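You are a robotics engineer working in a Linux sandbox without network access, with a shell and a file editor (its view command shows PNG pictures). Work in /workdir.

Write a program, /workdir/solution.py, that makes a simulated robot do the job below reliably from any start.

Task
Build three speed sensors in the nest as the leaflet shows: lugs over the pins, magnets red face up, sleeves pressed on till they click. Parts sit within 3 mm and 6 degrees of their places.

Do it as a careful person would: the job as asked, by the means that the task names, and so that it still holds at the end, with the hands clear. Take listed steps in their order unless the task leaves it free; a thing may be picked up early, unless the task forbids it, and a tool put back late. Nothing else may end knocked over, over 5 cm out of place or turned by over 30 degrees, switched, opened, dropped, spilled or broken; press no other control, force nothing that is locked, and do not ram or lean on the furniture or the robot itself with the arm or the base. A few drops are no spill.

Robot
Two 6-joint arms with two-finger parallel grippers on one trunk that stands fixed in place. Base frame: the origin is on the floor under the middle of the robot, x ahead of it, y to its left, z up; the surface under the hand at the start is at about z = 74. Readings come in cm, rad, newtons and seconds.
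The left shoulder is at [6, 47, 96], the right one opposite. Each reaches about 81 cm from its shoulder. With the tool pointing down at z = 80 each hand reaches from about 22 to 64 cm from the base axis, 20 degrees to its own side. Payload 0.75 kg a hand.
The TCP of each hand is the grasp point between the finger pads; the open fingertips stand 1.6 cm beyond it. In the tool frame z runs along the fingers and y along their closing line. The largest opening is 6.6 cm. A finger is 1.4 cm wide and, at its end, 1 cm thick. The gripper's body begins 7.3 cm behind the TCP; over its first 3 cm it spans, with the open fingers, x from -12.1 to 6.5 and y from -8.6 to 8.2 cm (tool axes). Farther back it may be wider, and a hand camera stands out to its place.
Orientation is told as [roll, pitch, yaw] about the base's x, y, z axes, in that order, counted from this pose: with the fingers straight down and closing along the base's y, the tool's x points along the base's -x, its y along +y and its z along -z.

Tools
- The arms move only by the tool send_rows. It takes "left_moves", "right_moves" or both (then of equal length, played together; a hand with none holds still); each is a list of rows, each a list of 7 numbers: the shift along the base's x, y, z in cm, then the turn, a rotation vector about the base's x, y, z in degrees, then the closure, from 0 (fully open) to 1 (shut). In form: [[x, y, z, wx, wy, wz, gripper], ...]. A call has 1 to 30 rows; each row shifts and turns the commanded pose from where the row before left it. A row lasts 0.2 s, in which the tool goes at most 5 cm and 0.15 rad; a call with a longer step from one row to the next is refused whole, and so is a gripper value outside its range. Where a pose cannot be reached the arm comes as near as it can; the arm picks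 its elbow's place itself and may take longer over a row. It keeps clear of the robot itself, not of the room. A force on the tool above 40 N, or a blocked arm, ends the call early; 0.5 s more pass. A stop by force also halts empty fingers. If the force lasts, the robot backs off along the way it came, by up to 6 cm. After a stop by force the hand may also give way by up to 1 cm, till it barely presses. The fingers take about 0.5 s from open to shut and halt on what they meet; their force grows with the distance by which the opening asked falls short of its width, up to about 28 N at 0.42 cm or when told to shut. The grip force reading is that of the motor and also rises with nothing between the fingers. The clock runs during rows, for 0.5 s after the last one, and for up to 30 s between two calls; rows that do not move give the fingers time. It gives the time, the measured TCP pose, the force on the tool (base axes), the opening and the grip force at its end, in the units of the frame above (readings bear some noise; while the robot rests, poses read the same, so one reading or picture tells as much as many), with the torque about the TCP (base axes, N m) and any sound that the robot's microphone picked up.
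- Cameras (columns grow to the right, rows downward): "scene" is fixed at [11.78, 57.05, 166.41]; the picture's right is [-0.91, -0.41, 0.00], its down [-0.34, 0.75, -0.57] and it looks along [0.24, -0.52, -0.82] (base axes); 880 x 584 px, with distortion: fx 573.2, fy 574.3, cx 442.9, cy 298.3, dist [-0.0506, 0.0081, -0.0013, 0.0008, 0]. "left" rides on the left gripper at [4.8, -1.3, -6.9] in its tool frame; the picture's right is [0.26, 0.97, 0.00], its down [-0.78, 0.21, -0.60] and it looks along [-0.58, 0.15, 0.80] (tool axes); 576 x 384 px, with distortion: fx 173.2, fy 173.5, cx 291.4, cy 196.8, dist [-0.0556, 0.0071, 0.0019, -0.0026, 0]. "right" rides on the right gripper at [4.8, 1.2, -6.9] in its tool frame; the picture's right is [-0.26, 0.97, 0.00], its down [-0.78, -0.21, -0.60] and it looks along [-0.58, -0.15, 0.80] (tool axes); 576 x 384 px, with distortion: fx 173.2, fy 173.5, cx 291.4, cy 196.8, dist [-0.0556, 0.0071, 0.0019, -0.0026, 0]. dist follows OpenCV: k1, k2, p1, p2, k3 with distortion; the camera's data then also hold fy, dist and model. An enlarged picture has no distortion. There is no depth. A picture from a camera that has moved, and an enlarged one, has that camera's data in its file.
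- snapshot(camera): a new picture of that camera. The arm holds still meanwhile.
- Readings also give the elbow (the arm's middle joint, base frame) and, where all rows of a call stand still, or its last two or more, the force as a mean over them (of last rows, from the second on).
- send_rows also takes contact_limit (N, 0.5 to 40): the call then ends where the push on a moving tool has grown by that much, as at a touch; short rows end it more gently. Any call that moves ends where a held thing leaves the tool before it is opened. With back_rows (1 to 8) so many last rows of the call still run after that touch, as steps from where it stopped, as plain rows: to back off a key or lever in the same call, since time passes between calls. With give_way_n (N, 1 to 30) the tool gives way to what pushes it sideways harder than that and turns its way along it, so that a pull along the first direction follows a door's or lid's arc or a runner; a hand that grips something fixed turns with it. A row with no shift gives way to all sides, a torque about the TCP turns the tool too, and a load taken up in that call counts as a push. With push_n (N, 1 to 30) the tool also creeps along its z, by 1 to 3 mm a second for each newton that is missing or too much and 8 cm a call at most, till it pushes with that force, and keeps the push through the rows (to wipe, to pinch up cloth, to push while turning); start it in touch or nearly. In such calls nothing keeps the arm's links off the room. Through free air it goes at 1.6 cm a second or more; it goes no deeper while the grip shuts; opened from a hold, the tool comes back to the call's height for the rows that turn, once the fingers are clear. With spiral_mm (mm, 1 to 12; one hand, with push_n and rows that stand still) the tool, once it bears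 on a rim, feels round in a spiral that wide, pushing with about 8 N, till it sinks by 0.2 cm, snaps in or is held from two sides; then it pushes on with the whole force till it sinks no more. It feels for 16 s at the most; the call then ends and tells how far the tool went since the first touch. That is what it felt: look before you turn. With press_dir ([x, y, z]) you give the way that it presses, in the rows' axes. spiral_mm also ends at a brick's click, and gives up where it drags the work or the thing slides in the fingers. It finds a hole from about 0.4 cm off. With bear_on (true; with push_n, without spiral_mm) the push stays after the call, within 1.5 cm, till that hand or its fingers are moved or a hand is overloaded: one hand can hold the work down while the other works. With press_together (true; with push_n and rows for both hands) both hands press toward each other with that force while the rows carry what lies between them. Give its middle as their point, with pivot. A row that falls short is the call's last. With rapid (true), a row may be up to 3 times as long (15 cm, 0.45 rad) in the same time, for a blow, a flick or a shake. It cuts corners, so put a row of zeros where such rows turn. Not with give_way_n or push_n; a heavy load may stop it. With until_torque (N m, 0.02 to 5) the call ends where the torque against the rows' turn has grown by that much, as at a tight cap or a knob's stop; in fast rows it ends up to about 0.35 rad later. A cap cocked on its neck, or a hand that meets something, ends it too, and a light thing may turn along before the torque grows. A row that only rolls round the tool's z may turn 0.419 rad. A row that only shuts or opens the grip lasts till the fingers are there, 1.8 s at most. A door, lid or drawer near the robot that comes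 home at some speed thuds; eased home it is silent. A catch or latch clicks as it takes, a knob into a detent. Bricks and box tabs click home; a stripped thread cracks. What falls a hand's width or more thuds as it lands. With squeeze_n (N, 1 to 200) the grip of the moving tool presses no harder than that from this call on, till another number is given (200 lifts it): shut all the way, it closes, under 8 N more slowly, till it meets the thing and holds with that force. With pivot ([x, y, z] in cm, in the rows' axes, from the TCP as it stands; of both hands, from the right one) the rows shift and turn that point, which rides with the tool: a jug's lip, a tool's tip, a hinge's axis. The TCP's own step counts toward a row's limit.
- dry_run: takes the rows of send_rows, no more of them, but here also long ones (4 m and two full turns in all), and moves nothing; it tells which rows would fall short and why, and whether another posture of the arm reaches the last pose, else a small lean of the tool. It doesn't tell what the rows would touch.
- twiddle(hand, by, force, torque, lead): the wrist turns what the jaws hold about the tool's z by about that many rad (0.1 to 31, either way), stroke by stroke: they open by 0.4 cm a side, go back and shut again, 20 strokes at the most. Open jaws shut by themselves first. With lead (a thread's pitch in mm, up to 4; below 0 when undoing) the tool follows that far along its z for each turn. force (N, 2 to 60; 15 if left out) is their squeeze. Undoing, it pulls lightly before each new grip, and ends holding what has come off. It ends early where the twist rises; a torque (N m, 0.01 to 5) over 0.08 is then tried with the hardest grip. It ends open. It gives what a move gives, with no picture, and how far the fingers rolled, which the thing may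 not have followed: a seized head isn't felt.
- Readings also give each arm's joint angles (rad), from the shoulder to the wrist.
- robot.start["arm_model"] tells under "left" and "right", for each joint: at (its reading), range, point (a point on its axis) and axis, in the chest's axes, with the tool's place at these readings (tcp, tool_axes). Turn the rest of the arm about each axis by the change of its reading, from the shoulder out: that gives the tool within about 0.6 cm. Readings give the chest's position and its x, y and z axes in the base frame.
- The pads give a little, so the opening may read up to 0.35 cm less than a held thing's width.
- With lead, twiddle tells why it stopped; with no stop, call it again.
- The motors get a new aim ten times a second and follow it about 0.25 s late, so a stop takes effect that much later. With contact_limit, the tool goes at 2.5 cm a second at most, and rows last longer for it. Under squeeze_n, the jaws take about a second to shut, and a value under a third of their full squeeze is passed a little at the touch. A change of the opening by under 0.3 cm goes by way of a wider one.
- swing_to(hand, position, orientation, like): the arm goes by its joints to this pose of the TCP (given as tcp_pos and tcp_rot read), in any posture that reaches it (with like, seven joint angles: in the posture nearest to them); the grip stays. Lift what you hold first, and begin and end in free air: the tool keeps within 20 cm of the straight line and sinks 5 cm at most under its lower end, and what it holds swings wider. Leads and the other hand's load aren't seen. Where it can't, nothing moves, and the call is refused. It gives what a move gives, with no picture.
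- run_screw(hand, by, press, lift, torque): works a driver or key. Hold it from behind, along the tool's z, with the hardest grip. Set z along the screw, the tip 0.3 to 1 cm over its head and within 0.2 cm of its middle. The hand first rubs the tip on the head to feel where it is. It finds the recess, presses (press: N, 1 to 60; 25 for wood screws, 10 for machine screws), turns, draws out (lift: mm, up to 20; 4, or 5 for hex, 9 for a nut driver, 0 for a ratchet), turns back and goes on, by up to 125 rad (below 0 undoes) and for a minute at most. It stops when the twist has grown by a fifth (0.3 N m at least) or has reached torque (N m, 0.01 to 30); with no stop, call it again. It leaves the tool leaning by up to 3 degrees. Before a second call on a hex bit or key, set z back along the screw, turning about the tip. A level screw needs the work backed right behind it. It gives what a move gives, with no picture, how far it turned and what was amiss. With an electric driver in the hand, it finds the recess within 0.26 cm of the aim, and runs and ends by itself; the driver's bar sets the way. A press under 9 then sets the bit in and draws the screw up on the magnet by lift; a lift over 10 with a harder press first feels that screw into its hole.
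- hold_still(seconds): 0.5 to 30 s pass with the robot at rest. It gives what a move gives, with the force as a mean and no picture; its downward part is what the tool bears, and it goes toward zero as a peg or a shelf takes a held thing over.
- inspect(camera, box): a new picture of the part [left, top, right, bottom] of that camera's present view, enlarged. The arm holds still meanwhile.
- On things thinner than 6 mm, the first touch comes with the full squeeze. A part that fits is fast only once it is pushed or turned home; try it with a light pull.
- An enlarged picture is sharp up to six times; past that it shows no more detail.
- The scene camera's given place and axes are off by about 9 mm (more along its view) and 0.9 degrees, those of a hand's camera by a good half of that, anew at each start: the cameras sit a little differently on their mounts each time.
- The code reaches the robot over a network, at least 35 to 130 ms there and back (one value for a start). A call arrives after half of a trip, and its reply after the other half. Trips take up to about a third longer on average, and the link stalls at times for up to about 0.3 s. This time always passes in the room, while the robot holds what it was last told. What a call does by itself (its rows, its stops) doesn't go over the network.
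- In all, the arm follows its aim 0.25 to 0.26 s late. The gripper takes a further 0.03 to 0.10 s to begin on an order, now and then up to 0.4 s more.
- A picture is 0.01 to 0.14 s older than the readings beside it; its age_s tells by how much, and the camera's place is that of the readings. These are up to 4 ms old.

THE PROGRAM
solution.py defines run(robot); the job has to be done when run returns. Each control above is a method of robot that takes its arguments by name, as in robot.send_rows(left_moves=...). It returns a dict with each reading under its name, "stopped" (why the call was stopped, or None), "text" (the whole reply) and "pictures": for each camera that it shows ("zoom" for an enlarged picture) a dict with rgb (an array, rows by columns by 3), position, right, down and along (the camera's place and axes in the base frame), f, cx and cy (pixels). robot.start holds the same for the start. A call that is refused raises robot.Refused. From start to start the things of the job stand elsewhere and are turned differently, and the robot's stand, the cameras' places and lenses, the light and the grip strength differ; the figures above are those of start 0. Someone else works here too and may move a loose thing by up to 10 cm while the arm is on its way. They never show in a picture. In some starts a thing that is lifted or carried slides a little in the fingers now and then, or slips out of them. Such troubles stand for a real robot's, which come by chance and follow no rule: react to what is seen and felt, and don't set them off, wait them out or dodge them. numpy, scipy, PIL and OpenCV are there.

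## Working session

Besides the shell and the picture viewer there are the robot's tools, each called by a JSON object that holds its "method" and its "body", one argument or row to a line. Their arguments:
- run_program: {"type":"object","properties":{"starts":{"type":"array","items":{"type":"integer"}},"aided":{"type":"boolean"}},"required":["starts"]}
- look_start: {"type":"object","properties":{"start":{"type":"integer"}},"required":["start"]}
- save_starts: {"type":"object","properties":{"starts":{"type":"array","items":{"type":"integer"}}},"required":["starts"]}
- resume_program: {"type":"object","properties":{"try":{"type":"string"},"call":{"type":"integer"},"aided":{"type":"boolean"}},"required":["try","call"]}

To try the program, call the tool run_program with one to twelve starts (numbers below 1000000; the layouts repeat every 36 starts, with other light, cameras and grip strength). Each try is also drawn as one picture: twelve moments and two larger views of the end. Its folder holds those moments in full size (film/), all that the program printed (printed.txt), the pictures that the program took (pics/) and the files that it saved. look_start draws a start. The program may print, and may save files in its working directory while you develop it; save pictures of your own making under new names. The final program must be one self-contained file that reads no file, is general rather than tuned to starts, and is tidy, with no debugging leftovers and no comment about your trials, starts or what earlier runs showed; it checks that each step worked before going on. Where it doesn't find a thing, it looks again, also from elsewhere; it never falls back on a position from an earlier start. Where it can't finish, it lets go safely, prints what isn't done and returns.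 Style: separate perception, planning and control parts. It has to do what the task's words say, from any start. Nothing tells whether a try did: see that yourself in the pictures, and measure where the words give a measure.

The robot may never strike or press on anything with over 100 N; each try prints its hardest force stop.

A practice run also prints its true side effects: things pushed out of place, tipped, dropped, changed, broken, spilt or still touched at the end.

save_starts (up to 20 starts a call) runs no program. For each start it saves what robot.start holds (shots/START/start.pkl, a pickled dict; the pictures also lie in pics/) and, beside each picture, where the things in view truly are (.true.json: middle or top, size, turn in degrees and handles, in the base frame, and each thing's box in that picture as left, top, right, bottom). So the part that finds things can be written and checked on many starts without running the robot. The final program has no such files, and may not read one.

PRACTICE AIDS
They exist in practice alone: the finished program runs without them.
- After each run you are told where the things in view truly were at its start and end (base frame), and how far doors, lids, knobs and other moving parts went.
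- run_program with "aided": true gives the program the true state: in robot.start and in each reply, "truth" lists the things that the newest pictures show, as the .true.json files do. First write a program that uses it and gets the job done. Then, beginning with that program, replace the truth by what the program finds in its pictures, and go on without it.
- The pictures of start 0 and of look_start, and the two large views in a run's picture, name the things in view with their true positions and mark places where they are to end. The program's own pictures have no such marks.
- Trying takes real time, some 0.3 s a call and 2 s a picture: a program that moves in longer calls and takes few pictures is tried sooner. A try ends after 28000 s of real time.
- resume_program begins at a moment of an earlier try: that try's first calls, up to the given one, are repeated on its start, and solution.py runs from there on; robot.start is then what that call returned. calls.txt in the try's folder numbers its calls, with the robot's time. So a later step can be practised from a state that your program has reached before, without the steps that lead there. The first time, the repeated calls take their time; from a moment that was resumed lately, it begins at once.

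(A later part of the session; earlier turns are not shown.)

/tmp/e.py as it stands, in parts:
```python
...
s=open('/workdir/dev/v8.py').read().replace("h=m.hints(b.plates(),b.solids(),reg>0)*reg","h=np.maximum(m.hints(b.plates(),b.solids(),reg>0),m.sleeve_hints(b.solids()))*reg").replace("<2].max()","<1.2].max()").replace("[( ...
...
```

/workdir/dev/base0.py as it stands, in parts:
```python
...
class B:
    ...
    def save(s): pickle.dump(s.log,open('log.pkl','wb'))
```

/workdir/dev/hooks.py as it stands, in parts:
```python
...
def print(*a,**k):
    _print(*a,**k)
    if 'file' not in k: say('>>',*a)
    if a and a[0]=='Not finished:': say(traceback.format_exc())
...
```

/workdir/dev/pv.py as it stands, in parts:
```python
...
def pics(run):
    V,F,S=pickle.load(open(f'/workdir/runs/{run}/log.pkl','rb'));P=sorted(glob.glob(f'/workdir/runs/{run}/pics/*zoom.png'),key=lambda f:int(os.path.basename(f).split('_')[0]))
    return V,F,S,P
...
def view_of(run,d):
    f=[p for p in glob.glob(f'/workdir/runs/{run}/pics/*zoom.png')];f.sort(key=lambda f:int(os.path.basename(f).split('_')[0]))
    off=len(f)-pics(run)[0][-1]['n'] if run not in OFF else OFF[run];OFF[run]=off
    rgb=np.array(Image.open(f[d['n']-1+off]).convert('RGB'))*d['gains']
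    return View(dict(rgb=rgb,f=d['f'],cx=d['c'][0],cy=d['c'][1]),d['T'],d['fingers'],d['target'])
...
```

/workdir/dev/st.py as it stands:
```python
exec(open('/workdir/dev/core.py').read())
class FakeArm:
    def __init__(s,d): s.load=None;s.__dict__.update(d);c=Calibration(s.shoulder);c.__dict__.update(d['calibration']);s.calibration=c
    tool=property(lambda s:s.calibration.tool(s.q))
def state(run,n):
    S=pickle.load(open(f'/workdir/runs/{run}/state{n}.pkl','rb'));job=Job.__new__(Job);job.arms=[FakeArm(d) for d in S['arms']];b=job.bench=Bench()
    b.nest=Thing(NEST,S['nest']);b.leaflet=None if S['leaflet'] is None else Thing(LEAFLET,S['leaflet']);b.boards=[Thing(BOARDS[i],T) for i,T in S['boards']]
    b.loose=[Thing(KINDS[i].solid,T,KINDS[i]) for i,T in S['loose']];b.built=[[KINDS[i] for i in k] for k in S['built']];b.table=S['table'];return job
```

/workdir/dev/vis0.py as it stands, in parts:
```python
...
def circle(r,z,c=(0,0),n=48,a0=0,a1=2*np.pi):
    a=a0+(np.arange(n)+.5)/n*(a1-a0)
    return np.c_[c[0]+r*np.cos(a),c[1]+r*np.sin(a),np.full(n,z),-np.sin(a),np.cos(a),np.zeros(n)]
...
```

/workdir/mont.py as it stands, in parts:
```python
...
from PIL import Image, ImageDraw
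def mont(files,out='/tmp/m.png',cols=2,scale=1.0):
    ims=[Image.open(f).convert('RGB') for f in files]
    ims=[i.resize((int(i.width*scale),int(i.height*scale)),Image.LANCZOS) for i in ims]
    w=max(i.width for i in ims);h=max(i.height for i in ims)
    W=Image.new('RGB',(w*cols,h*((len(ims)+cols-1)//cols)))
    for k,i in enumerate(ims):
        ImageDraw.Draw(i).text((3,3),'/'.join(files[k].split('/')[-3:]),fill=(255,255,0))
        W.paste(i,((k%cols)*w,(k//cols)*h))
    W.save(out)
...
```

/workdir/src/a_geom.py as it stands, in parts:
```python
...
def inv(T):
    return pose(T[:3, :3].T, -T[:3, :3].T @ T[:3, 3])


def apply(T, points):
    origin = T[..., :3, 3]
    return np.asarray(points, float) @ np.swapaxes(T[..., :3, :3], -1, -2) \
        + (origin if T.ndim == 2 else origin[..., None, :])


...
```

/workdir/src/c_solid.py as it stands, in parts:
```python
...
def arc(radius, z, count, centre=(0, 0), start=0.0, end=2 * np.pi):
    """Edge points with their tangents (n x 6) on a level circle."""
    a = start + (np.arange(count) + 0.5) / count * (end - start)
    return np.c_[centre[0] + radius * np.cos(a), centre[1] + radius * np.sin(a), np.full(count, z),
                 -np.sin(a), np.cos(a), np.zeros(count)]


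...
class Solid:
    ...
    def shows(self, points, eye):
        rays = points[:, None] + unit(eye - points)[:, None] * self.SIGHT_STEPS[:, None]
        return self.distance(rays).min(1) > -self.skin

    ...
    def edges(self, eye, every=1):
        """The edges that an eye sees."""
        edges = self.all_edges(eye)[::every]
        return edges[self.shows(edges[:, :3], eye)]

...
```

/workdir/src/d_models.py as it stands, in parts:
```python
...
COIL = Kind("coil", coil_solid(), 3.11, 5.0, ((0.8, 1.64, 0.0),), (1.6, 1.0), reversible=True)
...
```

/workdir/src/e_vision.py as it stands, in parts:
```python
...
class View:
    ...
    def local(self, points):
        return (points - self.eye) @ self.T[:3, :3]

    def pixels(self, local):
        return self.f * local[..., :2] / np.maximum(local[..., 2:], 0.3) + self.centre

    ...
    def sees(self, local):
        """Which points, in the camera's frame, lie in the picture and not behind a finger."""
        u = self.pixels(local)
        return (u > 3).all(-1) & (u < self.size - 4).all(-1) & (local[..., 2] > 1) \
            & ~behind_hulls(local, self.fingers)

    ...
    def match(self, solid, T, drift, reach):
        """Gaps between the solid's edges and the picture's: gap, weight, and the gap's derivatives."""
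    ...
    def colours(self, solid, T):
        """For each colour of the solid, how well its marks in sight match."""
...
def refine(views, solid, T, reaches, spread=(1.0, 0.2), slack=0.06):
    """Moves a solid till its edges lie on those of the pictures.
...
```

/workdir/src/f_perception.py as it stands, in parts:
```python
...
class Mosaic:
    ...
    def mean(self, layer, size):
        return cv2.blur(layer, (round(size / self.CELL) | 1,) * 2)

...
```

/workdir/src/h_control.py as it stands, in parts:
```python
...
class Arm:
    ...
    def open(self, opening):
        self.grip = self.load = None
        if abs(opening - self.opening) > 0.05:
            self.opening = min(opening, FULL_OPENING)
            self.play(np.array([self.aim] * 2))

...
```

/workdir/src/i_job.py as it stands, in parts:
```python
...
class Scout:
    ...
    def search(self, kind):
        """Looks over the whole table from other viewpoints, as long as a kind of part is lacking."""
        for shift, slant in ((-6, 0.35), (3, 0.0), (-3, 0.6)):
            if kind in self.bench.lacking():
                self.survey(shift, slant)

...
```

```bash
cd /workdir && cat src/f_perception.py
```

```text
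# ======================================================================================
# PERCEPTION: the robot's own errors, the fixtures and the parts
# ======================================================================================

@dataclass(eq=False)
class Thing:
    """Something that stands on the bench; parts have a kind."""
    solid: Solid
    T: np.ndarray
    kind: Kind = None

    @property
    def middle(self):
        return apply(self.T, self.solid.middle)


def white_balance(rgb):
    """Gains that give the table, the background of this picture, its usual blue."""
    logs = np.log(np.asarray(rgb, float)[::4, ::4].reshape(-1, 3) + 8)
    logs = logs[logs.max(1) > np.percentile(logs.max(1), 70) - 0.5]
    blueness = logs[:, 2] - logs[:, 0]
    table = logs[(blueness >= np.percentile(blueness, 50)) & (blueness <= np.percentile(blueness, 85))]
    cast = np.median(table - table[:, 1:2], 0) - [-0.22, 0, 0.16]
    return np.exp(-np.clip(cast, -0.15, 0.15)).astype(np.float32)


def fit_mount(picture, opening, mount):
    """The camera's true place on the hand, from a picture of the fingers; None if in doubt."""
    poses = [shifted(inv(mount), dz * UP) for dz in np.arange(-1.2, 1.3, 0.3)]
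    view, fingers = View(picture, np.eye(4)), fingers_solid(opening)
    fits = [hunt([view], fingers, [T], 1.2, 0.1, 1, (1.0, 0.012)) for T in poses]
    best = max(fits, key=lambda fit: fit.edges)
    best = refine([view], fingers, best.T, (6, 4, 3, 2), (1.0, 0.012))
    return inv(best.T) if best.edges > 0.8 else None


def fit_nest(view, guess, radius):
    """The nest in one picture, near a guess; None if in doubt."""
    turns, lifts = grid(np.arange(-9, 10, 3) * DEG, (-1.5, 0, 1.5)) if radius > 3 else (np.zeros(1), np.zeros(1))
    poses = pose(spin(2, turns) @ guess[:3, :3], guess[:3, 3] + lifts[:, None] * UP)
    fit = hunt([view], NEST, poses, radius, 0.4, 3, (2, 0.1))
    return fit.T if fit.edges > 0.62 and fit.count > 170 else None


def fit_calibrations(sightings):
    """The calibrations and the level nest that best explain the sightings.

    sightings: for each side, a list of (joint readings, the nest in the tool's frame).
    """
    sides = [side for side in sightings if sightings[side]]
    data = [[np.array(column) for column in zip(*sightings[side])] for side in sides]
    first = forward(SHOULDERS[sides[0]], data[0][0][0]) @ data[0][1][0]

    def unpack(x):
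        nest = pose(spin(2, 0.05 * x[2]), [*(first[:2, 3] + 5 * x[:2]), NEST_TOP])
        return nest, [Calibration(SHOULDERS[side], values)
                      for side, values in zip(sides, x[3:].reshape(len(sides), -1))]

    def misfits(x):
        nest, calibrations = unpack(x)
        gaps = [difference(c.tool(q) @ seen, nest) for c, (q, seen) in zip(calibrations, data)]
        return np.r_[(np.vstack(gaps) / [0.07, 0.07, 0.07, 0.003, 0.003, 0.002]).ravel(), x]

    x = least_squares(misfits, np.zeros(3 + len(sides) * len(Calibration.USUAL)), max_nfev=5).x
    nest, calibrations = unpack(least_squares(misfits, x, loss="soft_l1", f_scale=2, max_nfev=5).x)
    return nest, dict(zip(sides, calibrations))


def fit_leaflet(views):
    """The leaflet, by its pale sheet and the blue table round its foot; None if in doubt."""
    x, y, turn = grid(np.arange(50, 82, 1.0), np.arange(-24, 25, 1.5), np.arange(-24, 25, 3) * DEG)
    poses = pose(spin(2, turn), np.c_[x, y, np.full(len(x), TABLE)]).astype(np.float32)
    score = np.zeros(len(poses))
    for view in views:
        small = cv2.resize(view.image, None, fx=0.25, fy=0.25, interpolation=cv2.INTER_AREA)
        shares = colour_shares(small, view.bright)
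        paper = (shares["pale"] - shares["blue"]).astype(np.float32)
        for name, sign in (("pale", 1), ("blue", -1)):
            local = view.local(apply(poses, LEAFLET.marks[name][::2]))
            u = view.pixels(local)
            shown = (u > 0).all(-1) & (u < view.size).all(-1) & (local[..., 2] > 1)
            score += sign * (sample(paper, (u - 1.5) / 4) * shown).sum(1)
    fits = [refine(views, LEAFLET, poses[score.argmax()] @ pose(None, y * EY), (24, 16, 10, 6, 4, 3),
                   (2, 2, 0.3, 0.005, 0.02, 0.08), 0.3) for y in (0, -3, 3, -6, 6)]
    fit = max(fits, key=lambda fit: fit.merit)
    return levelled(fit.T, TABLE) if fit.colour > 0.7 and fit.count > 30 else None


class Mosaic:
    """Pictures of the table, laid side by side on one grid."""
    CELL, CORNER, SHAPE, SPAN = 0.4, np.array([-12.0, -96.0]), (290, 480), 60

    def __init__(self, views):
        self.views, self.tiles = views, []
        for view in views:
            middle = np.round((view.target[:2] - self.CORNER) / self.CELL).astype(int)
            middle = np.clip(middle, self.SPAN, np.array(self.SHAPE) - self.SPAN - 1)
            plane = pose(None, [*self.place(middle)[:2], TABLE + 0.6])
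            window = tuple(slice(m - self.SPAN, m + self.SPAN + 1) for m in middle)
            self.tiles.append((Sheet(view, plane, [(self.SPAN - 0.5) * self.CELL] * 2, self.CELL), window))

    @classmethod
    def cells(cls, places):
        return tuple(np.round((places[..., :2] - cls.CORNER) / cls.CELL).astype(int).T)

    @classmethod
    def place(cls, cell):
        xy = cls.CORNER + cls.CELL * np.asarray(cell)
        return np.concatenate([xy, np.full(xy.shape[:-1] + (1,), TABLE)], -1)

    @classmethod
    def places(cls):
        return cls.place(np.stack(np.indices(cls.SHAPE), -1))

    def merged(self, layer):
        """The greatest value, cell by cell, that `layer` gives for any sheet."""
        total = np.zeros(self.SHAPE, np.float32)
        for sheet, window in self.tiles:
            total[window] = np.maximum(total[window], layer(sheet) * sheet.valid)
        return total

    def mean(self, layer, size):
        return cv2.blur(layer, (round(size / self.CELL) | 1,) * 2)

    def outside(self, sheet, things, whole=True, margin=0.8):
        """1 where a sheet shows none of the things or, if not `whole`, none of their edges."""
        covered = np.zeros(sheet.valid.shape, np.uint8)
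        for thing in things:
            points = apply(thing.T, thing.solid.creases[:, :3])
            if thing.kind is None:
                points = np.vstack([points - np.minimum(drop, points[:, 2:] - TABLE) * UP for drop in (0, 1, 2, 30)])
            cells = np.round(sheet.cells(points) + sheet.middle).astype(np.int32)
            if whole:
                cv2.fillConvexPoly(covered, cv2.convexHull(cells[:, ::-1].copy()), 1)
            else:
                covered[tuple(cells[((cells >= 0) & (cells < len(covered))).all(1)].T)] = 1
        return 1 - cv2.dilate(covered, disc(round(margin / self.CELL))).astype(np.float32)

    def table(self, nest):
        """1 on the top of the table that bears the nest."""
        near = np.abs(apply(inv(nest.T), self.places())[..., 1]) < TABLE_WIDTH / 2 - 1
        bare = (near & (self.merged(lambda sheet: sheet.colours["blue"]) > 0.6)).astype(np.uint8)
        count, labels, stats, _ = cv2.connectedComponentsWithStats(cv2.erode(bare, disc(1)))
        pieces = [k for k in range(1, count) if stats[k, 4] > 300]
        top = np.zeros(self.SHAPE, np.uint8)
        if pieces:
            cv2.fillConvexPoly(top, cv2.convexHull(cv2.findNonZero(np.isin(labels, pieces).astype(np.uint8))), 1)
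        return top

    def boards(self, known, table):
        """The kit boards: pale plates on the table that are none of the known things."""
        pale = self.merged(lambda sheet: sheet.colours["pale"] * self.outside(sheet, known)) * table
        plates, found, spent = self.mean(pale, 15), {}, []
        while len(found) < len(BOARDS) and len(spent) < 4:
            share, place = self.peak(plates, spent, 14)
            if share < 0.4:
                break
            spent.append(place)
            views = sorted(self.views, key=lambda view: norm(view.target - place))[:3]
            poses = pose(spin(2, np.arange(-28, 29, 4) * DEG), place)
            fits = {solid: hunt(views, solid, poses, 4, 0.4, 2, (2, 2, 0.2, 0.01, 0.01, 0.1), slack=0.15)
                    for solid in BOARDS if solid not in found}
            solid = max(fits, key=lambda s: fits[s].merit)
            if fits[solid].merit > 0.4:
                found[solid] = Thing(solid, levelled(fits[solid].T, TABLE))
        return list(found.values())

    def unseen(self):
        return 1 - self.merged(lambda sheet: 1)

    def hints(self, plates, solids, region):
        """How strongly each cell of a region hints at an unknown part, given the plates on which
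        parts may lie and the other known things."""
        total = np.zeros(self.SHAPE, np.float32)
        for sheet, window in self.tiles:
            colours = sheet.colours
            odd = self.outside(sheet, plates, False, 1.2) * (2 * np.abs(sheet.field) + colours["dark"]) \
                + self.outside(sheet, plates) * (1 - colours["blue"]) \
                + 3 * (colours["red"] + colours["green"] + colours["copper"])
            odd = (odd * self.outside(sheet, solids) * sheet.valid * region[window]).astype(np.float32)
            total[window] = np.maximum(total[window], self.mean(odd, 2.4) - self.mean(odd, 12))
        return total

    def rims(self):
        """Finer sheets at the height of a standing sleeve's top, each with how well its cells are ringed by one."""
        way = np.tensordot([1, 1j], np.indices((17, 17)) - 8, 1) * self.CELL / 2
        rim = np.exp(-0.5 * ((np.abs(way) - 1.17) / 0.1) ** 2)
        kernel, found = -rim / rim.sum() * np.exp(-2j * np.angle(way)), []
        for tile, _ in self.tiles:
            sheet = Sheet(tile.view, shifted(tile.plane, 3.3 * UP), [(self.SPAN - 0.25) * self.CELL] * 2, self.CELL / 2)
            real, imaginary = (cv2.filter2D(np.float32(part(sheet.field)), -1, part(kernel))
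                               for part in (np.real, np.imag))
            found.append((sheet, (real - imaginary) * sheet.valid))
        return found

    def sleeve_hints(self, solids):
        """How strongly each cell hints at a standing sleeve, which mirrors whatever is round it."""
        total = np.zeros(self.SHAPE, np.float32)
        for (sheet, ringed), (_, window) in zip(self.rims, self.tiles):
            ringed = cv2.dilate(ringed * self.outside(sheet, solids), disc(1))[::2, ::2]
            total[window] = np.maximum(total[window], 5 * (ringed - 0.4))
        return total

    def peak(self, layer, spent, radius):
        """The highest value of a layer and its place, leaving out the surroundings of spent places."""
        layer = layer.copy()
        for place in spent:
            cell = np.round((place[:2] - self.CORNER) / self.CELL).astype(int)
            cv2.circle(layer, (int(cell[1]), int(cell[0])), round(radius / self.CELL), 0, -1)
        cell = np.unravel_index(layer.argmax(), self.SHAPE)
        return layer[cell], self.place(cell)


def intruder(view, known, table):
    """The place of something unknown on the table, close to what a view is aimed at; None if there is nothing."""
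    mosaic = Mosaic([view])
    crisp = mosaic.merged(lambda sheet: ramp(np.abs(sheet.field), 0.5, 0.7) * mosaic.outside(sheet, known)
                          * cv2.erode(sheet.valid, disc(2)))
    near = np.linalg.norm(mosaic.places() - view.target, axis=-1) < 4.6
    worth, place = mosaic.peak(mosaic.mean(crisp * near * cv2.erode(table, disc(2)), 2.4), [], 0)
    return place if worth > 0.15 else None


def attitudes(kind, upright):
    """Axes that a part may have: standing, or tilted and lying in every direction."""
    turns = np.arange(0, 360, 15) * DEG
    if upright:
        R = spin(2, turns[:1] if kind.round else turns)
        return R if kind.reversible or not kind.round else np.vstack([R, R @ spin(0, np.pi)])
    if kind.round:
        turn, tilt = grid(turns, np.array([25, 55, 90]) * DEG)
        return spin(2, turn) @ spin(1, tilt)
    turn, tilt, roll = grid(turns, np.array([25, 50, 75, 105]) * DEG, turns[::2])
    on_flanks = [spin(2, turns) @ head_on_flank(side) for side in (1, -1)]
    return np.vstack([spin(2, turn) @ spin(1, tilt) @ spin(2, roll), *on_flanks])


def identify(views, place, floors, kinds):
    """The part that close pictures show near a place, standing on one of the floors; or None."""
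    sheets = [Sheet(view, pose(None, [*place[:2], floors[0] + 0.8]), (2.5, 2.5), 0.15) for view in views]
    area = {name: min(sheet.colours[name].sum() for sheet in sheets[:2]) * 0.15 ** 2 for name in sheets[0].colours}
    hinted = {HEAD: area["dark"] > 2, RING: area["green"] > 0.3, MAGNET: area["red"] + area["dark"] > 0.3,
              COIL: area["copper"] > 0.02 or area["pale"] > 0.5, SLEEVE: True}
    best = (Fit(None), None)
    for upright in (True, False):
        for kind in (kind for kind in kinds if hinted[kind]):
            poses = [kind.solid.resting(R, place, floor) for R in attitudes(kind, upright)
                     for floor in (floors if upright else floors[:1])]
            fit = hunt(views, kind.solid, poses, 2.4, 0.18, 4 if upright else 8)
            best = max(best, (polished(views, kind, fit), kind), key=lambda pair: pair[0].merit)
        if best[0].merit > 0.6:
            break
    return best


def polished(views, kind, fit):
    """The best of some further fits. A head looks much the same turned over, so that is tried too."""
    fits, turn = [fit], np.eye(4) if kind.round else pose(spin(0, np.pi), 0.9 * UP)
    for _ in range(2 if kind.round else 3):
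        fits.append(hunt(views, kind.solid, [fits[-1].T @ turn], 0.5, 0.18, 1))
    return max(fits, key=lambda fit: fit.merit)


def credible(kind, fit):
    """Whether a fit is to be believed. A part with no colour to go by needs more, above all if it seems to lean."""
    leaning = 0.17 < abs(fit.T[2, 2]) < 0.97
    return fit.merit > (0.42 if kind.solid.marks else 0.67 if leaning else 0.55)


def righted(kind, T):
    """A part's pose with its axis exactly vertical if it is nearly so."""
    tilt = between(T[:3, 2], UP * np.sign(T[2, 2]))
    return turned(T, tilt, apply(T, kind.solid.middle)) if norm(tilt) < 4 * DEG else T


def track(views, thing, radius, spread):
    """The fit of a thing close to where it is thought to be."""
    if thing.solid.radius < 6:
        return hunt(views, thing.solid, [thing.T], radius, 0.1, 1, spread)
    wide = radius * views[0].scale(views[0].target)
    return refine(views, thing.solid, thing.T, [max(wide * share, 2) for share in (1, 0.6, 0.35, 0.2, 0.1, 0)], spread)


def fit_held(view, kind, tool, held, opening):
    """The fit of a part between the fingers, or None; it may have slid, or turned about the line of the grip."""
    T, grip, axes = tool @ held, apply(tool, FINGERTIP), view.T[:3, :3]

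    def worth(fit):
        gripped = kind.solid.distance(apply(inv(fit.T) @ tool, pad_points(opening))).min(1).max() < 0.2
        return (gripped and fit.count > 88) * fit.edges * (0.8 + 0.2 * fit.colour)

    fit = hunt([view], kind.solid, [T], 0.3, 0.07, 1, (0.3, 0.05), axes)
    if worth(fit) < 0.6:
        poses = [shifted(turned(T, tool[:3, 1] * a * DEG, grip), tool[:3, 2] * d)
                 for a in (0, -10, 10, -22, 22, -38, 38, -60, 60, -85, 85) for d in (-0.3, 0, 0.4)]
        poses += [shifted(T, -drop * UP) for drop in np.arange(1, 3.1, 0.4)]
        moved = hunt([view], kind.solid, poses, 0.7, 0.09, 10, (0.4, 0.15), axes, worth=worth)
        fit = moved if worth(moved) > worth(fit) + 0.05 else fit
    if kind.round:
        fit.T = pose(rot(between(T[:3, 2], fit.T[:3, 2])) @ T[:3, :3], fit.T[:3, 3])
    return fit if worth(fit) > 0.33 else None


def fit_station(view, station, stack):
    """The fit of the head in a station, behind the parts that have been put on it."""
    solid = functools.reduce(lambda both, kind: both.behind(kind.solid, kind.seat), stack[1:], HEAD.solid)
    return track([view], Thing(solid, station), 0.8, (0.5, 0.5, 0.15, 0.004, 0.004, 0.05))


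def fit_top(view, head, stack):
    """The fit of the top part of a stack, at any height on the head's axis, or else cocked on it."""
    *below, top = stack

    def hidden(height):
        return functools.reduce(lambda both, kind: both.behind(kind.solid, kind.seat - height), below, top.solid)

    fits = [refine([view], hidden(z), head @ pose(None, z * UP), (5, 3, 2), (0.03, 0.03, 0.2, 0.03, 0.03, 0.01))
            for z in np.arange(top.seat, top.mouth + 0.3, 0.25)]
    best = max(fits, key=lambda fit: fit.merit)
    if best.merit < 0.55:
        height = top.mouth - 0.35
        poses = [head @ pose(rot(tilt * DEG * direction(way)), height * UP)
                 for tilt in (10, 20, 32) for way in np.arange(0, 360, 30) * DEG]
        cocked = hunt([view], hidden(height), poses, 0.7, 0.1, 6, (0.4, 0.15), view.T[:3, :3])
        best = cocked if cocked.merit > best.merit + 0.1 else best
    return best
```

```bash
cd /workdir && cat runs/0[23]*/log.txt | grep "identify coil\|identify ring" | python3 -c "
import sys,re
rows=[]
for l in sys.stdin:
    m=re.search(r'identify (\w+) e([\d.]+) c([\d.]+) n(\d+) \[(.*?)\] tilt ([\d.]+)',l)
    k,e,c,n,p,t=m.groups();e=float(e);c=float(c);t=float(t)
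    rows.append((k,e*(0.25+0.75*c),e,c,t,p))
import collections
for k in('coil','ring'):
    r=[x for x in rows if x[0]==k];print(k,len(r))
    for x in sorted(r,key=lambda x:x[1]):
        if x[1]<0.47 or (20<x[4]<160 and x[1]<0.6): print('  %.2f e%.2f c%.2f tilt %.0f'%x[1:5],x[5])
" | head -90
```

```text
coil 202
  0.13 e0.22 c0.45 tilt 109 53.1  28.64 75.24
  0.16 e0.31 c0.36 tilt 101 52.53 19.04 74.13
  0.18 e0.29 c0.49 tilt 75 53.52 30.9  75.7 
  0.24 e0.44 c0.40 tilt 104 46.9  67.81 74.65
  0.35 e0.59 c0.46 tilt 89 31.3  -4.92 74.96
  0.37 e0.58 c0.51 tilt 88 31.29 -4.89 74.93
  0.38 e0.58 c0.54 tilt 91 31.28 -4.93 74.96
  0.38 e0.56 c0.58 tilt 88 31.28 -4.89 74.94
  0.39 e0.54 c0.63 tilt 89 31.29 -4.95 74.77
  0.39 e0.55 c0.62 tilt 88 31.26 -4.97 74.79
  0.42 e0.59 c0.62 tilt 90  52.66 -14.74  74.8 
  0.44 e0.60 c0.65 tilt 91  52.69 -14.77  74.82
  0.47 e0.63 c0.67 tilt 90  52.74 -14.73  74.82
  0.48 e0.68 c0.60 tilt 90  52.71 -14.74  74.79
ring 194
  0.45 e0.46 c0.96 tilt 24  36.12 -30.54  74.78
  0.51 e0.51 c0.99 tilt 29  36.07 -30.55  75.05
```

```bash
cd /workdir && export OMP_NUM_THREADS=1; grep -l "identify coil.*52.7.* -14.7" runs/*/log.txt; grep -h -A22 "MOVE coil \[ 52.[67].* -14.7" runs/*/log.txt | grep "confirm\|held\|MOVE" | cut -c1-150 | head -20
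cat > /tmp/c1.py <<'E'
exec(open('/workdir/dev/pv.py').read().split("if __name__")[0])
run='037_start191';V,F,S,P=pics(run)
for i in (11,12,13,14):
    f=F[i];vs=[view_of(run,[d for d in V if d['n']==n][0]) for n in f['views']]
    for v in vs:
        c=v.colours(COIL.solid,f['T']);r=refine([v],COIL.solid,f['T'],(5,3,2))
        print(i,{k:(round(float(x.mean()),2),len(x)) for k,x in c.items()},'single',round(r.edges,2),round(r.colour,2),r.count)
E
python3 /tmp/c1.py
```

```text
runs/032_start20/log.txt
[1201 3548s] MOVE coil [ 52.67 -14.71  74.83] tilt 89.7 yaw 90 to 0 stops 170
[1203 3554s]   #239 confirm coil e0.74 c0.58 n190 moved [-0.02  0.02 -0.12] [-0.4  -0.01  0.3 ]
[1207 3559s]   #242 confirm coil e0.62 c0.59 n381 moved [ 0.    0.01 -0.02] [0.36 0.01 0.14]
[1211 3580s] MOVE coil [ 45.49 -39.31  74.66] tilt 0.0 yaw -0 to 0 stops 2
[1214 3588s]   #243 confirm coil e0.73 c0.85 n197 moved [0.03 0.04 0.03] [ 0.08  0.18 -0.  ]
[1217 3592s]   #245 confirm coil e0.75 c0.92 n391 moved [0.01 0.   0.02] [ 0.01  0.23 -0.  ]
[1226 3603s]   #246 held coil e0.74 c0.76 n159 moved [-0.12 -0.13 -0.05] [-0.09  0.11  0.  ]
[1229 3610s]   #248 held coil e0.78 c0.81 n160 moved [-0. -0. -0.] [ 0.1  -0.04 -0.  ]
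[750 1407s] MOVE coil [ 52.68 -14.75  74.8 ] tilt 89.6 yaw 92 to 0 stops 2
[752 1411s]   #127 confirm coil e0.76 c0.65 n190 moved [ 0.04 -0.02 -0.1 ] [-0.3  -0.01  0.02]
[756 1416s]   #130 confirm coil e0.72 c0.73 n382 moved [-0.04  0.03 -0.  ] [-0.1  -0.    0.05]
[765 1428s]   #131 held coil e0.61 c0.75 n153 moved [ 0.    0.03 -0.13] [0.3  0.01 0.89]
[769 1438s]   #133 held coil e0.65 c0.81 n153 moved [-0.01  0.01  0.03] [ 0.44 -0.09 -0.  ]
[790 1467s] MOVE coil [ 45.49 -39.37  74.66] tilt 0.0 yaw 0 to 2 stops 170
[792 1474s]   #136 confirm coil e0.73 c0.85 n198 moved [0.03 0.07 0.03] [-0.16  0.35  0.01]
11 {'copper': (0.5, 12), 'pale': (0.69, 8)} single 0.54 0.55 196
11 {'copper': (0.5, 12), 'pale': (0.72, 8)} single 0.63 0.61 194
12 {'copper': (0.5, 12), 'pale': (0.73, 8)} single 0.54 0.55 196
12 {'copper': (0.5, 12), 'pale': (0.75, 8)} single 0.62 0.61 194
12 {'copper': (0.61, 10), 'pale': (0.18, 8)} single 0.58 0.37 195
13 {'copper': (0.5, 12), 'pale': (0.38, 8)} single 0.56 0.58 192
13 {'copper': (0.5, 12), 'pale': (0.65, 8)} single 0.59 0.51 194
14 {'copper': (0.5, 12), 'pale': (0.4, 8)} single 0.6 0.52 194
14 {'copper': (0.5, 12), 'pale': (0.67, 8)} single 0.57 0.57 196
14 {'copper': (0.5, 12), 'pale': (0.15, 8)} single 0.62 0.35 198
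```

```bash
cd /workdir && export OMP_NUM_THREADS=1; sed -n 55,114p src/c_solid.py
cat > /tmp/c1.py <<'E'
exec(open('/workdir/dev/pv.py').read().split("if __name__")[0])
run='037_start191';V,F,S,P=pics(run);ims=[]
for i in (12,14):
    f=F[i];vs=[view_of(run,[d for d in V if d['n']==n][0]) for n in f['views']]
    for v in vs:
        r=refine([v],COIL.solid,f['T'],(5,3,2));s=COIL.solid;T=r.T
        c=v.pixels(v.local(apply(T,s.middle))).astype(int);K=3
        im=cv2.resize(np.clip(v.image,0,255).astype(np.uint8)[c[1]-64:c[1]+64,c[0]-64:c[0]+64],None,fx=K,fy=K,interpolation=cv2.INTER_CUBIC)
        gap,w,_,_=v.match(s,T,np.zeros(2),2);e=s.edges(apply(inv(T),v.eye));p=apply(T,e[:,:3]);p=p[v.sees(v.local(p))]
        for u,g,ww in zip(v.pixels(v.local(p)),gap,w): cv2.circle(im,tuple(((u-c+64)*K).astype(int)),1,(0,255,0) if abs(g)<1 and ww>.15 else (255,0,0),-1)
        for n,m in s.marks.items():
            m=m[s.shows(m,apply(inv(T),v.eye))]
            for u,val in zip(v.pixels(v.local(apply(T,m))),v.colours(s,T)[n]): cv2.circle(im,tuple(((u-c+64)*K).astype(int)),4,(0,0,255) if val>.5 else (255,0,255),1)
        ims.append(im)
Image.fromarray(np.vstack([np.hstack(ims[:3]),np.hstack(ims[3:])])).save('/tmp/m.png')
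E
python3 /tmp/c1.py
```

```text
    def __init__(self, creases, bodies, walls=(), marks=None, skin=0.03):
        self.creases, self.walls, self.skin = np.vstack(creases), walls, skin
        self.bodies = np.array(bodies, np.float32)
        self.marks = {name: np.vstack(points)[:, :3] for name, points in (marks or {}).items()}
        low = (self.bodies[:, [0, 1, 5]] - self.bodies[:, [2, 3, 5]] * [1, 1, 0]).min(0)
        high = (self.bodies[:, [0, 1, 6]] + self.bodies[:, [2, 3, 6]] * [1, 1, 0]).max(0)
        self.middle, self.half = (low + high) / 2, (high - low) / 2
        self.radius = float(np.linalg.norm(self.creases[:, :3] - self.middle, axis=1).max())

    def distance(self, points):
        """Signed distance of points from the surface."""
        cx, cy, hx, hy, corner, low, high, bore = self.bodies.T
        p = np.asarray(points, np.float32)[..., None]
        x, y, z = p[..., 0, :] - cx, p[..., 1, :] - cy, p[..., 2, :]
        a, b = np.abs(x) - (hx - corner), np.abs(y) - (hy - corner)
        side = np.sqrt(np.maximum(a, 0) ** 2 + np.maximum(b, 0) ** 2) + np.minimum(np.maximum(a, b), 0)
        side, end = np.maximum(side - corner, bore - np.sqrt(x * x + y * y)), np.maximum(low - z, z - high)
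        outside = np.sqrt(np.maximum(side, 0) ** 2 + np.maximum(end, 0) ** 2)
        return (outside + np.minimum(np.maximum(side, end), 0)).min(-1)

    def shows(self, points, eye):
        rays = points[:, None] + unit(eye - points)[:, None] * self.SIGHT_STEPS[:, None]
        return self.distance(rays).min(1) > -self.skin

    def all_edges(self, eye):
        edges = [self.creases]
        for radius, low, high, x in self.walls:
            sight = eye[:2] - [x, 0]
            spread = np.arccos(min(radius / (norm(sight) + 1e-9), 1))
            for side in (1, -1):
                foot = x * EX + radius * direction(heading(sight) + side * spread)
                edges.append(line(foot + low * UP, foot + high * UP, max(3, round(6 * (high - low)))))
        return np.vstack(edges)

    def edges(self, eye, every=1):
        """The edges that an eye sees."""
        edges = self.all_edges(eye)[::every]
        return edges[self.shows(edges[:, :3], eye)]

    def behind(self, other, height):
        """The same solid, partly hidden by another one that stands at `height` on its axis."""
        both = copy.copy(self)
        both.bodies = np.vstack([self.bodies, other.bodies + np.float32([0, 0, 0, 0, 0, height, height, 0])])
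        return both

    def surface(self):
        """Points all over a small solid, or all over the top of a large one."""
        step, grids = 0.12, []
        for cx, cy, hx, hy, _, low, high, _ in self.bodies:
            spans = [(cx - hx, cx + hx), (cy - hy, cy + hy), (low if self.radius < 6 else high, high)]
            axes = [np.linspace(a, b, int(np.ceil((b - a) / step)) + 1) for a, b in spans]
            grids.append(np.stack(np.meshgrid(*axes), -1).reshape(-1, 3))
        points = np.vstack(grids)
        return points[np.abs(self.distance(points) + step / 2) < step * 0.7]

    def resting(self, R, place, floor):
        """The pose with axes R whose middle is over `place` and whose lowest point is at `floor`."""
        T = pose(R, np.r_[place[:2], 0] - R @ self.middle)
        return shifted(T, (floor - apply(T, self.creases[:, :3])[:, 2].min()) * UP)
```

View /tmp/m.png

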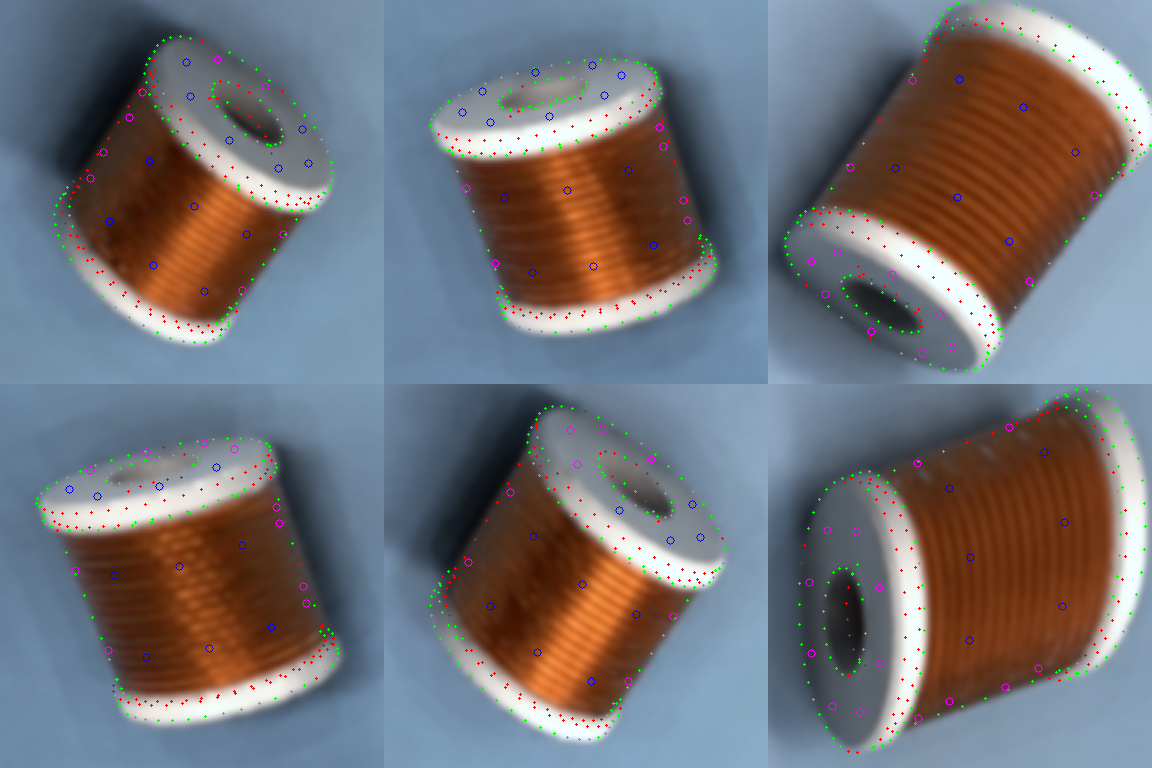

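```bash
cd /workdir && export OMP_NUM_THREADS=1; grep -n "SIGHT_STEPS" src/c_solid.py | head -2
cat > /tmp/c1.py <<'E'
exec(open('/workdir/dev/pv.py').read().split("if __name__")[0])
import copy
for run in ['037_start191','032_start20','034_start148','034_start117']:
    V,F,S,P=pics(run);out={}
    for f in F:
        if f['solid']!='coil' or f['tag'] not in('identify','confirm','held','top'): continue
        vs=[view_of(run,[d for d in V if d['n']==n][0]) for n in f['views']];row=[]
        for r in (0.785,0.72,0.68,0.64):
            s=copy.copy(COIL.solid);s.marks=dict(s.marks,copper=np.vstack([arc(r,z,14) for z in (0.55,1.05)])[:,:3]) if r!=0.785 else s.marks
            seen=[v.colours(s,f['T']) for v in vs];g=np.concatenate([x for d in seen for x in d.values()] or [[1]]);row.append(f['edges']*(0.25+0.75*g.mean()))
        out.setdefault((f['tag'],abs(f['T'][2,2])<0.5,f['edges']>0.5),[]).append(row)
    for k,r in out.items(): print(run,k,len(r),np.min(r,0).round(2),np.max(r,0).round(2))
E
python3 /tmp/c1.py
```

```text
53:    SIGHT_STEPS = np.cumsum(np.linspace(0.06, 0.5, 20))
76:        rays = points[:, None] + unit(eye - points)[:, None] * self.SIGHT_STEPS[:, None]
037_start191 ('identify', np.True_, True) 6 [0.35 0.46 0.33 0.33] [0.39 0.5  0.46 0.46]
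037_start191 ('confirm', np.False_, True) 2 [0.5  0.69 0.69 0.69] [0.5  0.75 0.75 0.75]
037_start191 ('held', np.False_, True) 2 [0.66 0.71 0.71 0.71] [0.67 0.73 0.73 0.73]
032_start20 ('identify', np.False_, True) 5 [0.49 0.58 0.58 0.58] [0.66 0.78 0.78 0.78]
032_start20 ('identify', np.True_, True) 2 [0.48 0.59 0.55 0.55] [0.48 0.61 0.56 0.56]
032_start20 ('confirm', np.False_, True) 4 [0.65 0.73 0.73 0.73] [0.74 0.78 0.78 0.78]
032_start20 ('held', np.False_, True) 6 [0.48 0.52 0.53 0.53] [0.67 0.72 0.69 0.69]
032_start20 ('top', np.False_, True) 3 [0.64 0.7  0.7  0.7 ] [0.68 0.76 0.76 0.76]
032_start20 ('confirm', np.True_, True) 6 [0.43 0.45 0.38 0.38] [0.69 0.7  0.78 0.78]
032_start20 ('held', np.True_, True) 3 [0.36 0.35 0.35 0.35] [0.61 0.65 0.71 0.71]
034_start148 ('identify', np.False_, True) 3 [0.61 0.74 0.74 0.74] [0.66 0.76 0.76 0.76]
034_start148 ('confirm', np.False_, True) 6 [0.55 0.71 0.71 0.71] [0.71 0.77 0.77 0.77]
034_start148 ('held', np.False_, True) 6 [0.59 0.58 0.48 0.48] [0.71 0.77 0.77 0.77]
034_start148 ('top', np.False_, True) 3 [0.72 0.75 0.75 0.75] [0.77 0.79 0.79 0.79]
034_start117 ('identify', np.False_, True) 5 [0.57 0.66 0.66 0.66] [0.63 0.72 0.72 0.72]
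034_start117 ('confirm', np.False_, True) 6 [0.52 0.67 0.67 0.67] [0.7  0.79 0.79 0.79]
034_start117 ('held', np.False_, True) 6 [0.45 0.32 0.32 0.32] [0.61 0.71 0.71 0.71]
034_start117 ('top', np.False_, True) 3 [0.67 0.71 0.71 0.71] [0.72 0.74 0.74 0.74]
```

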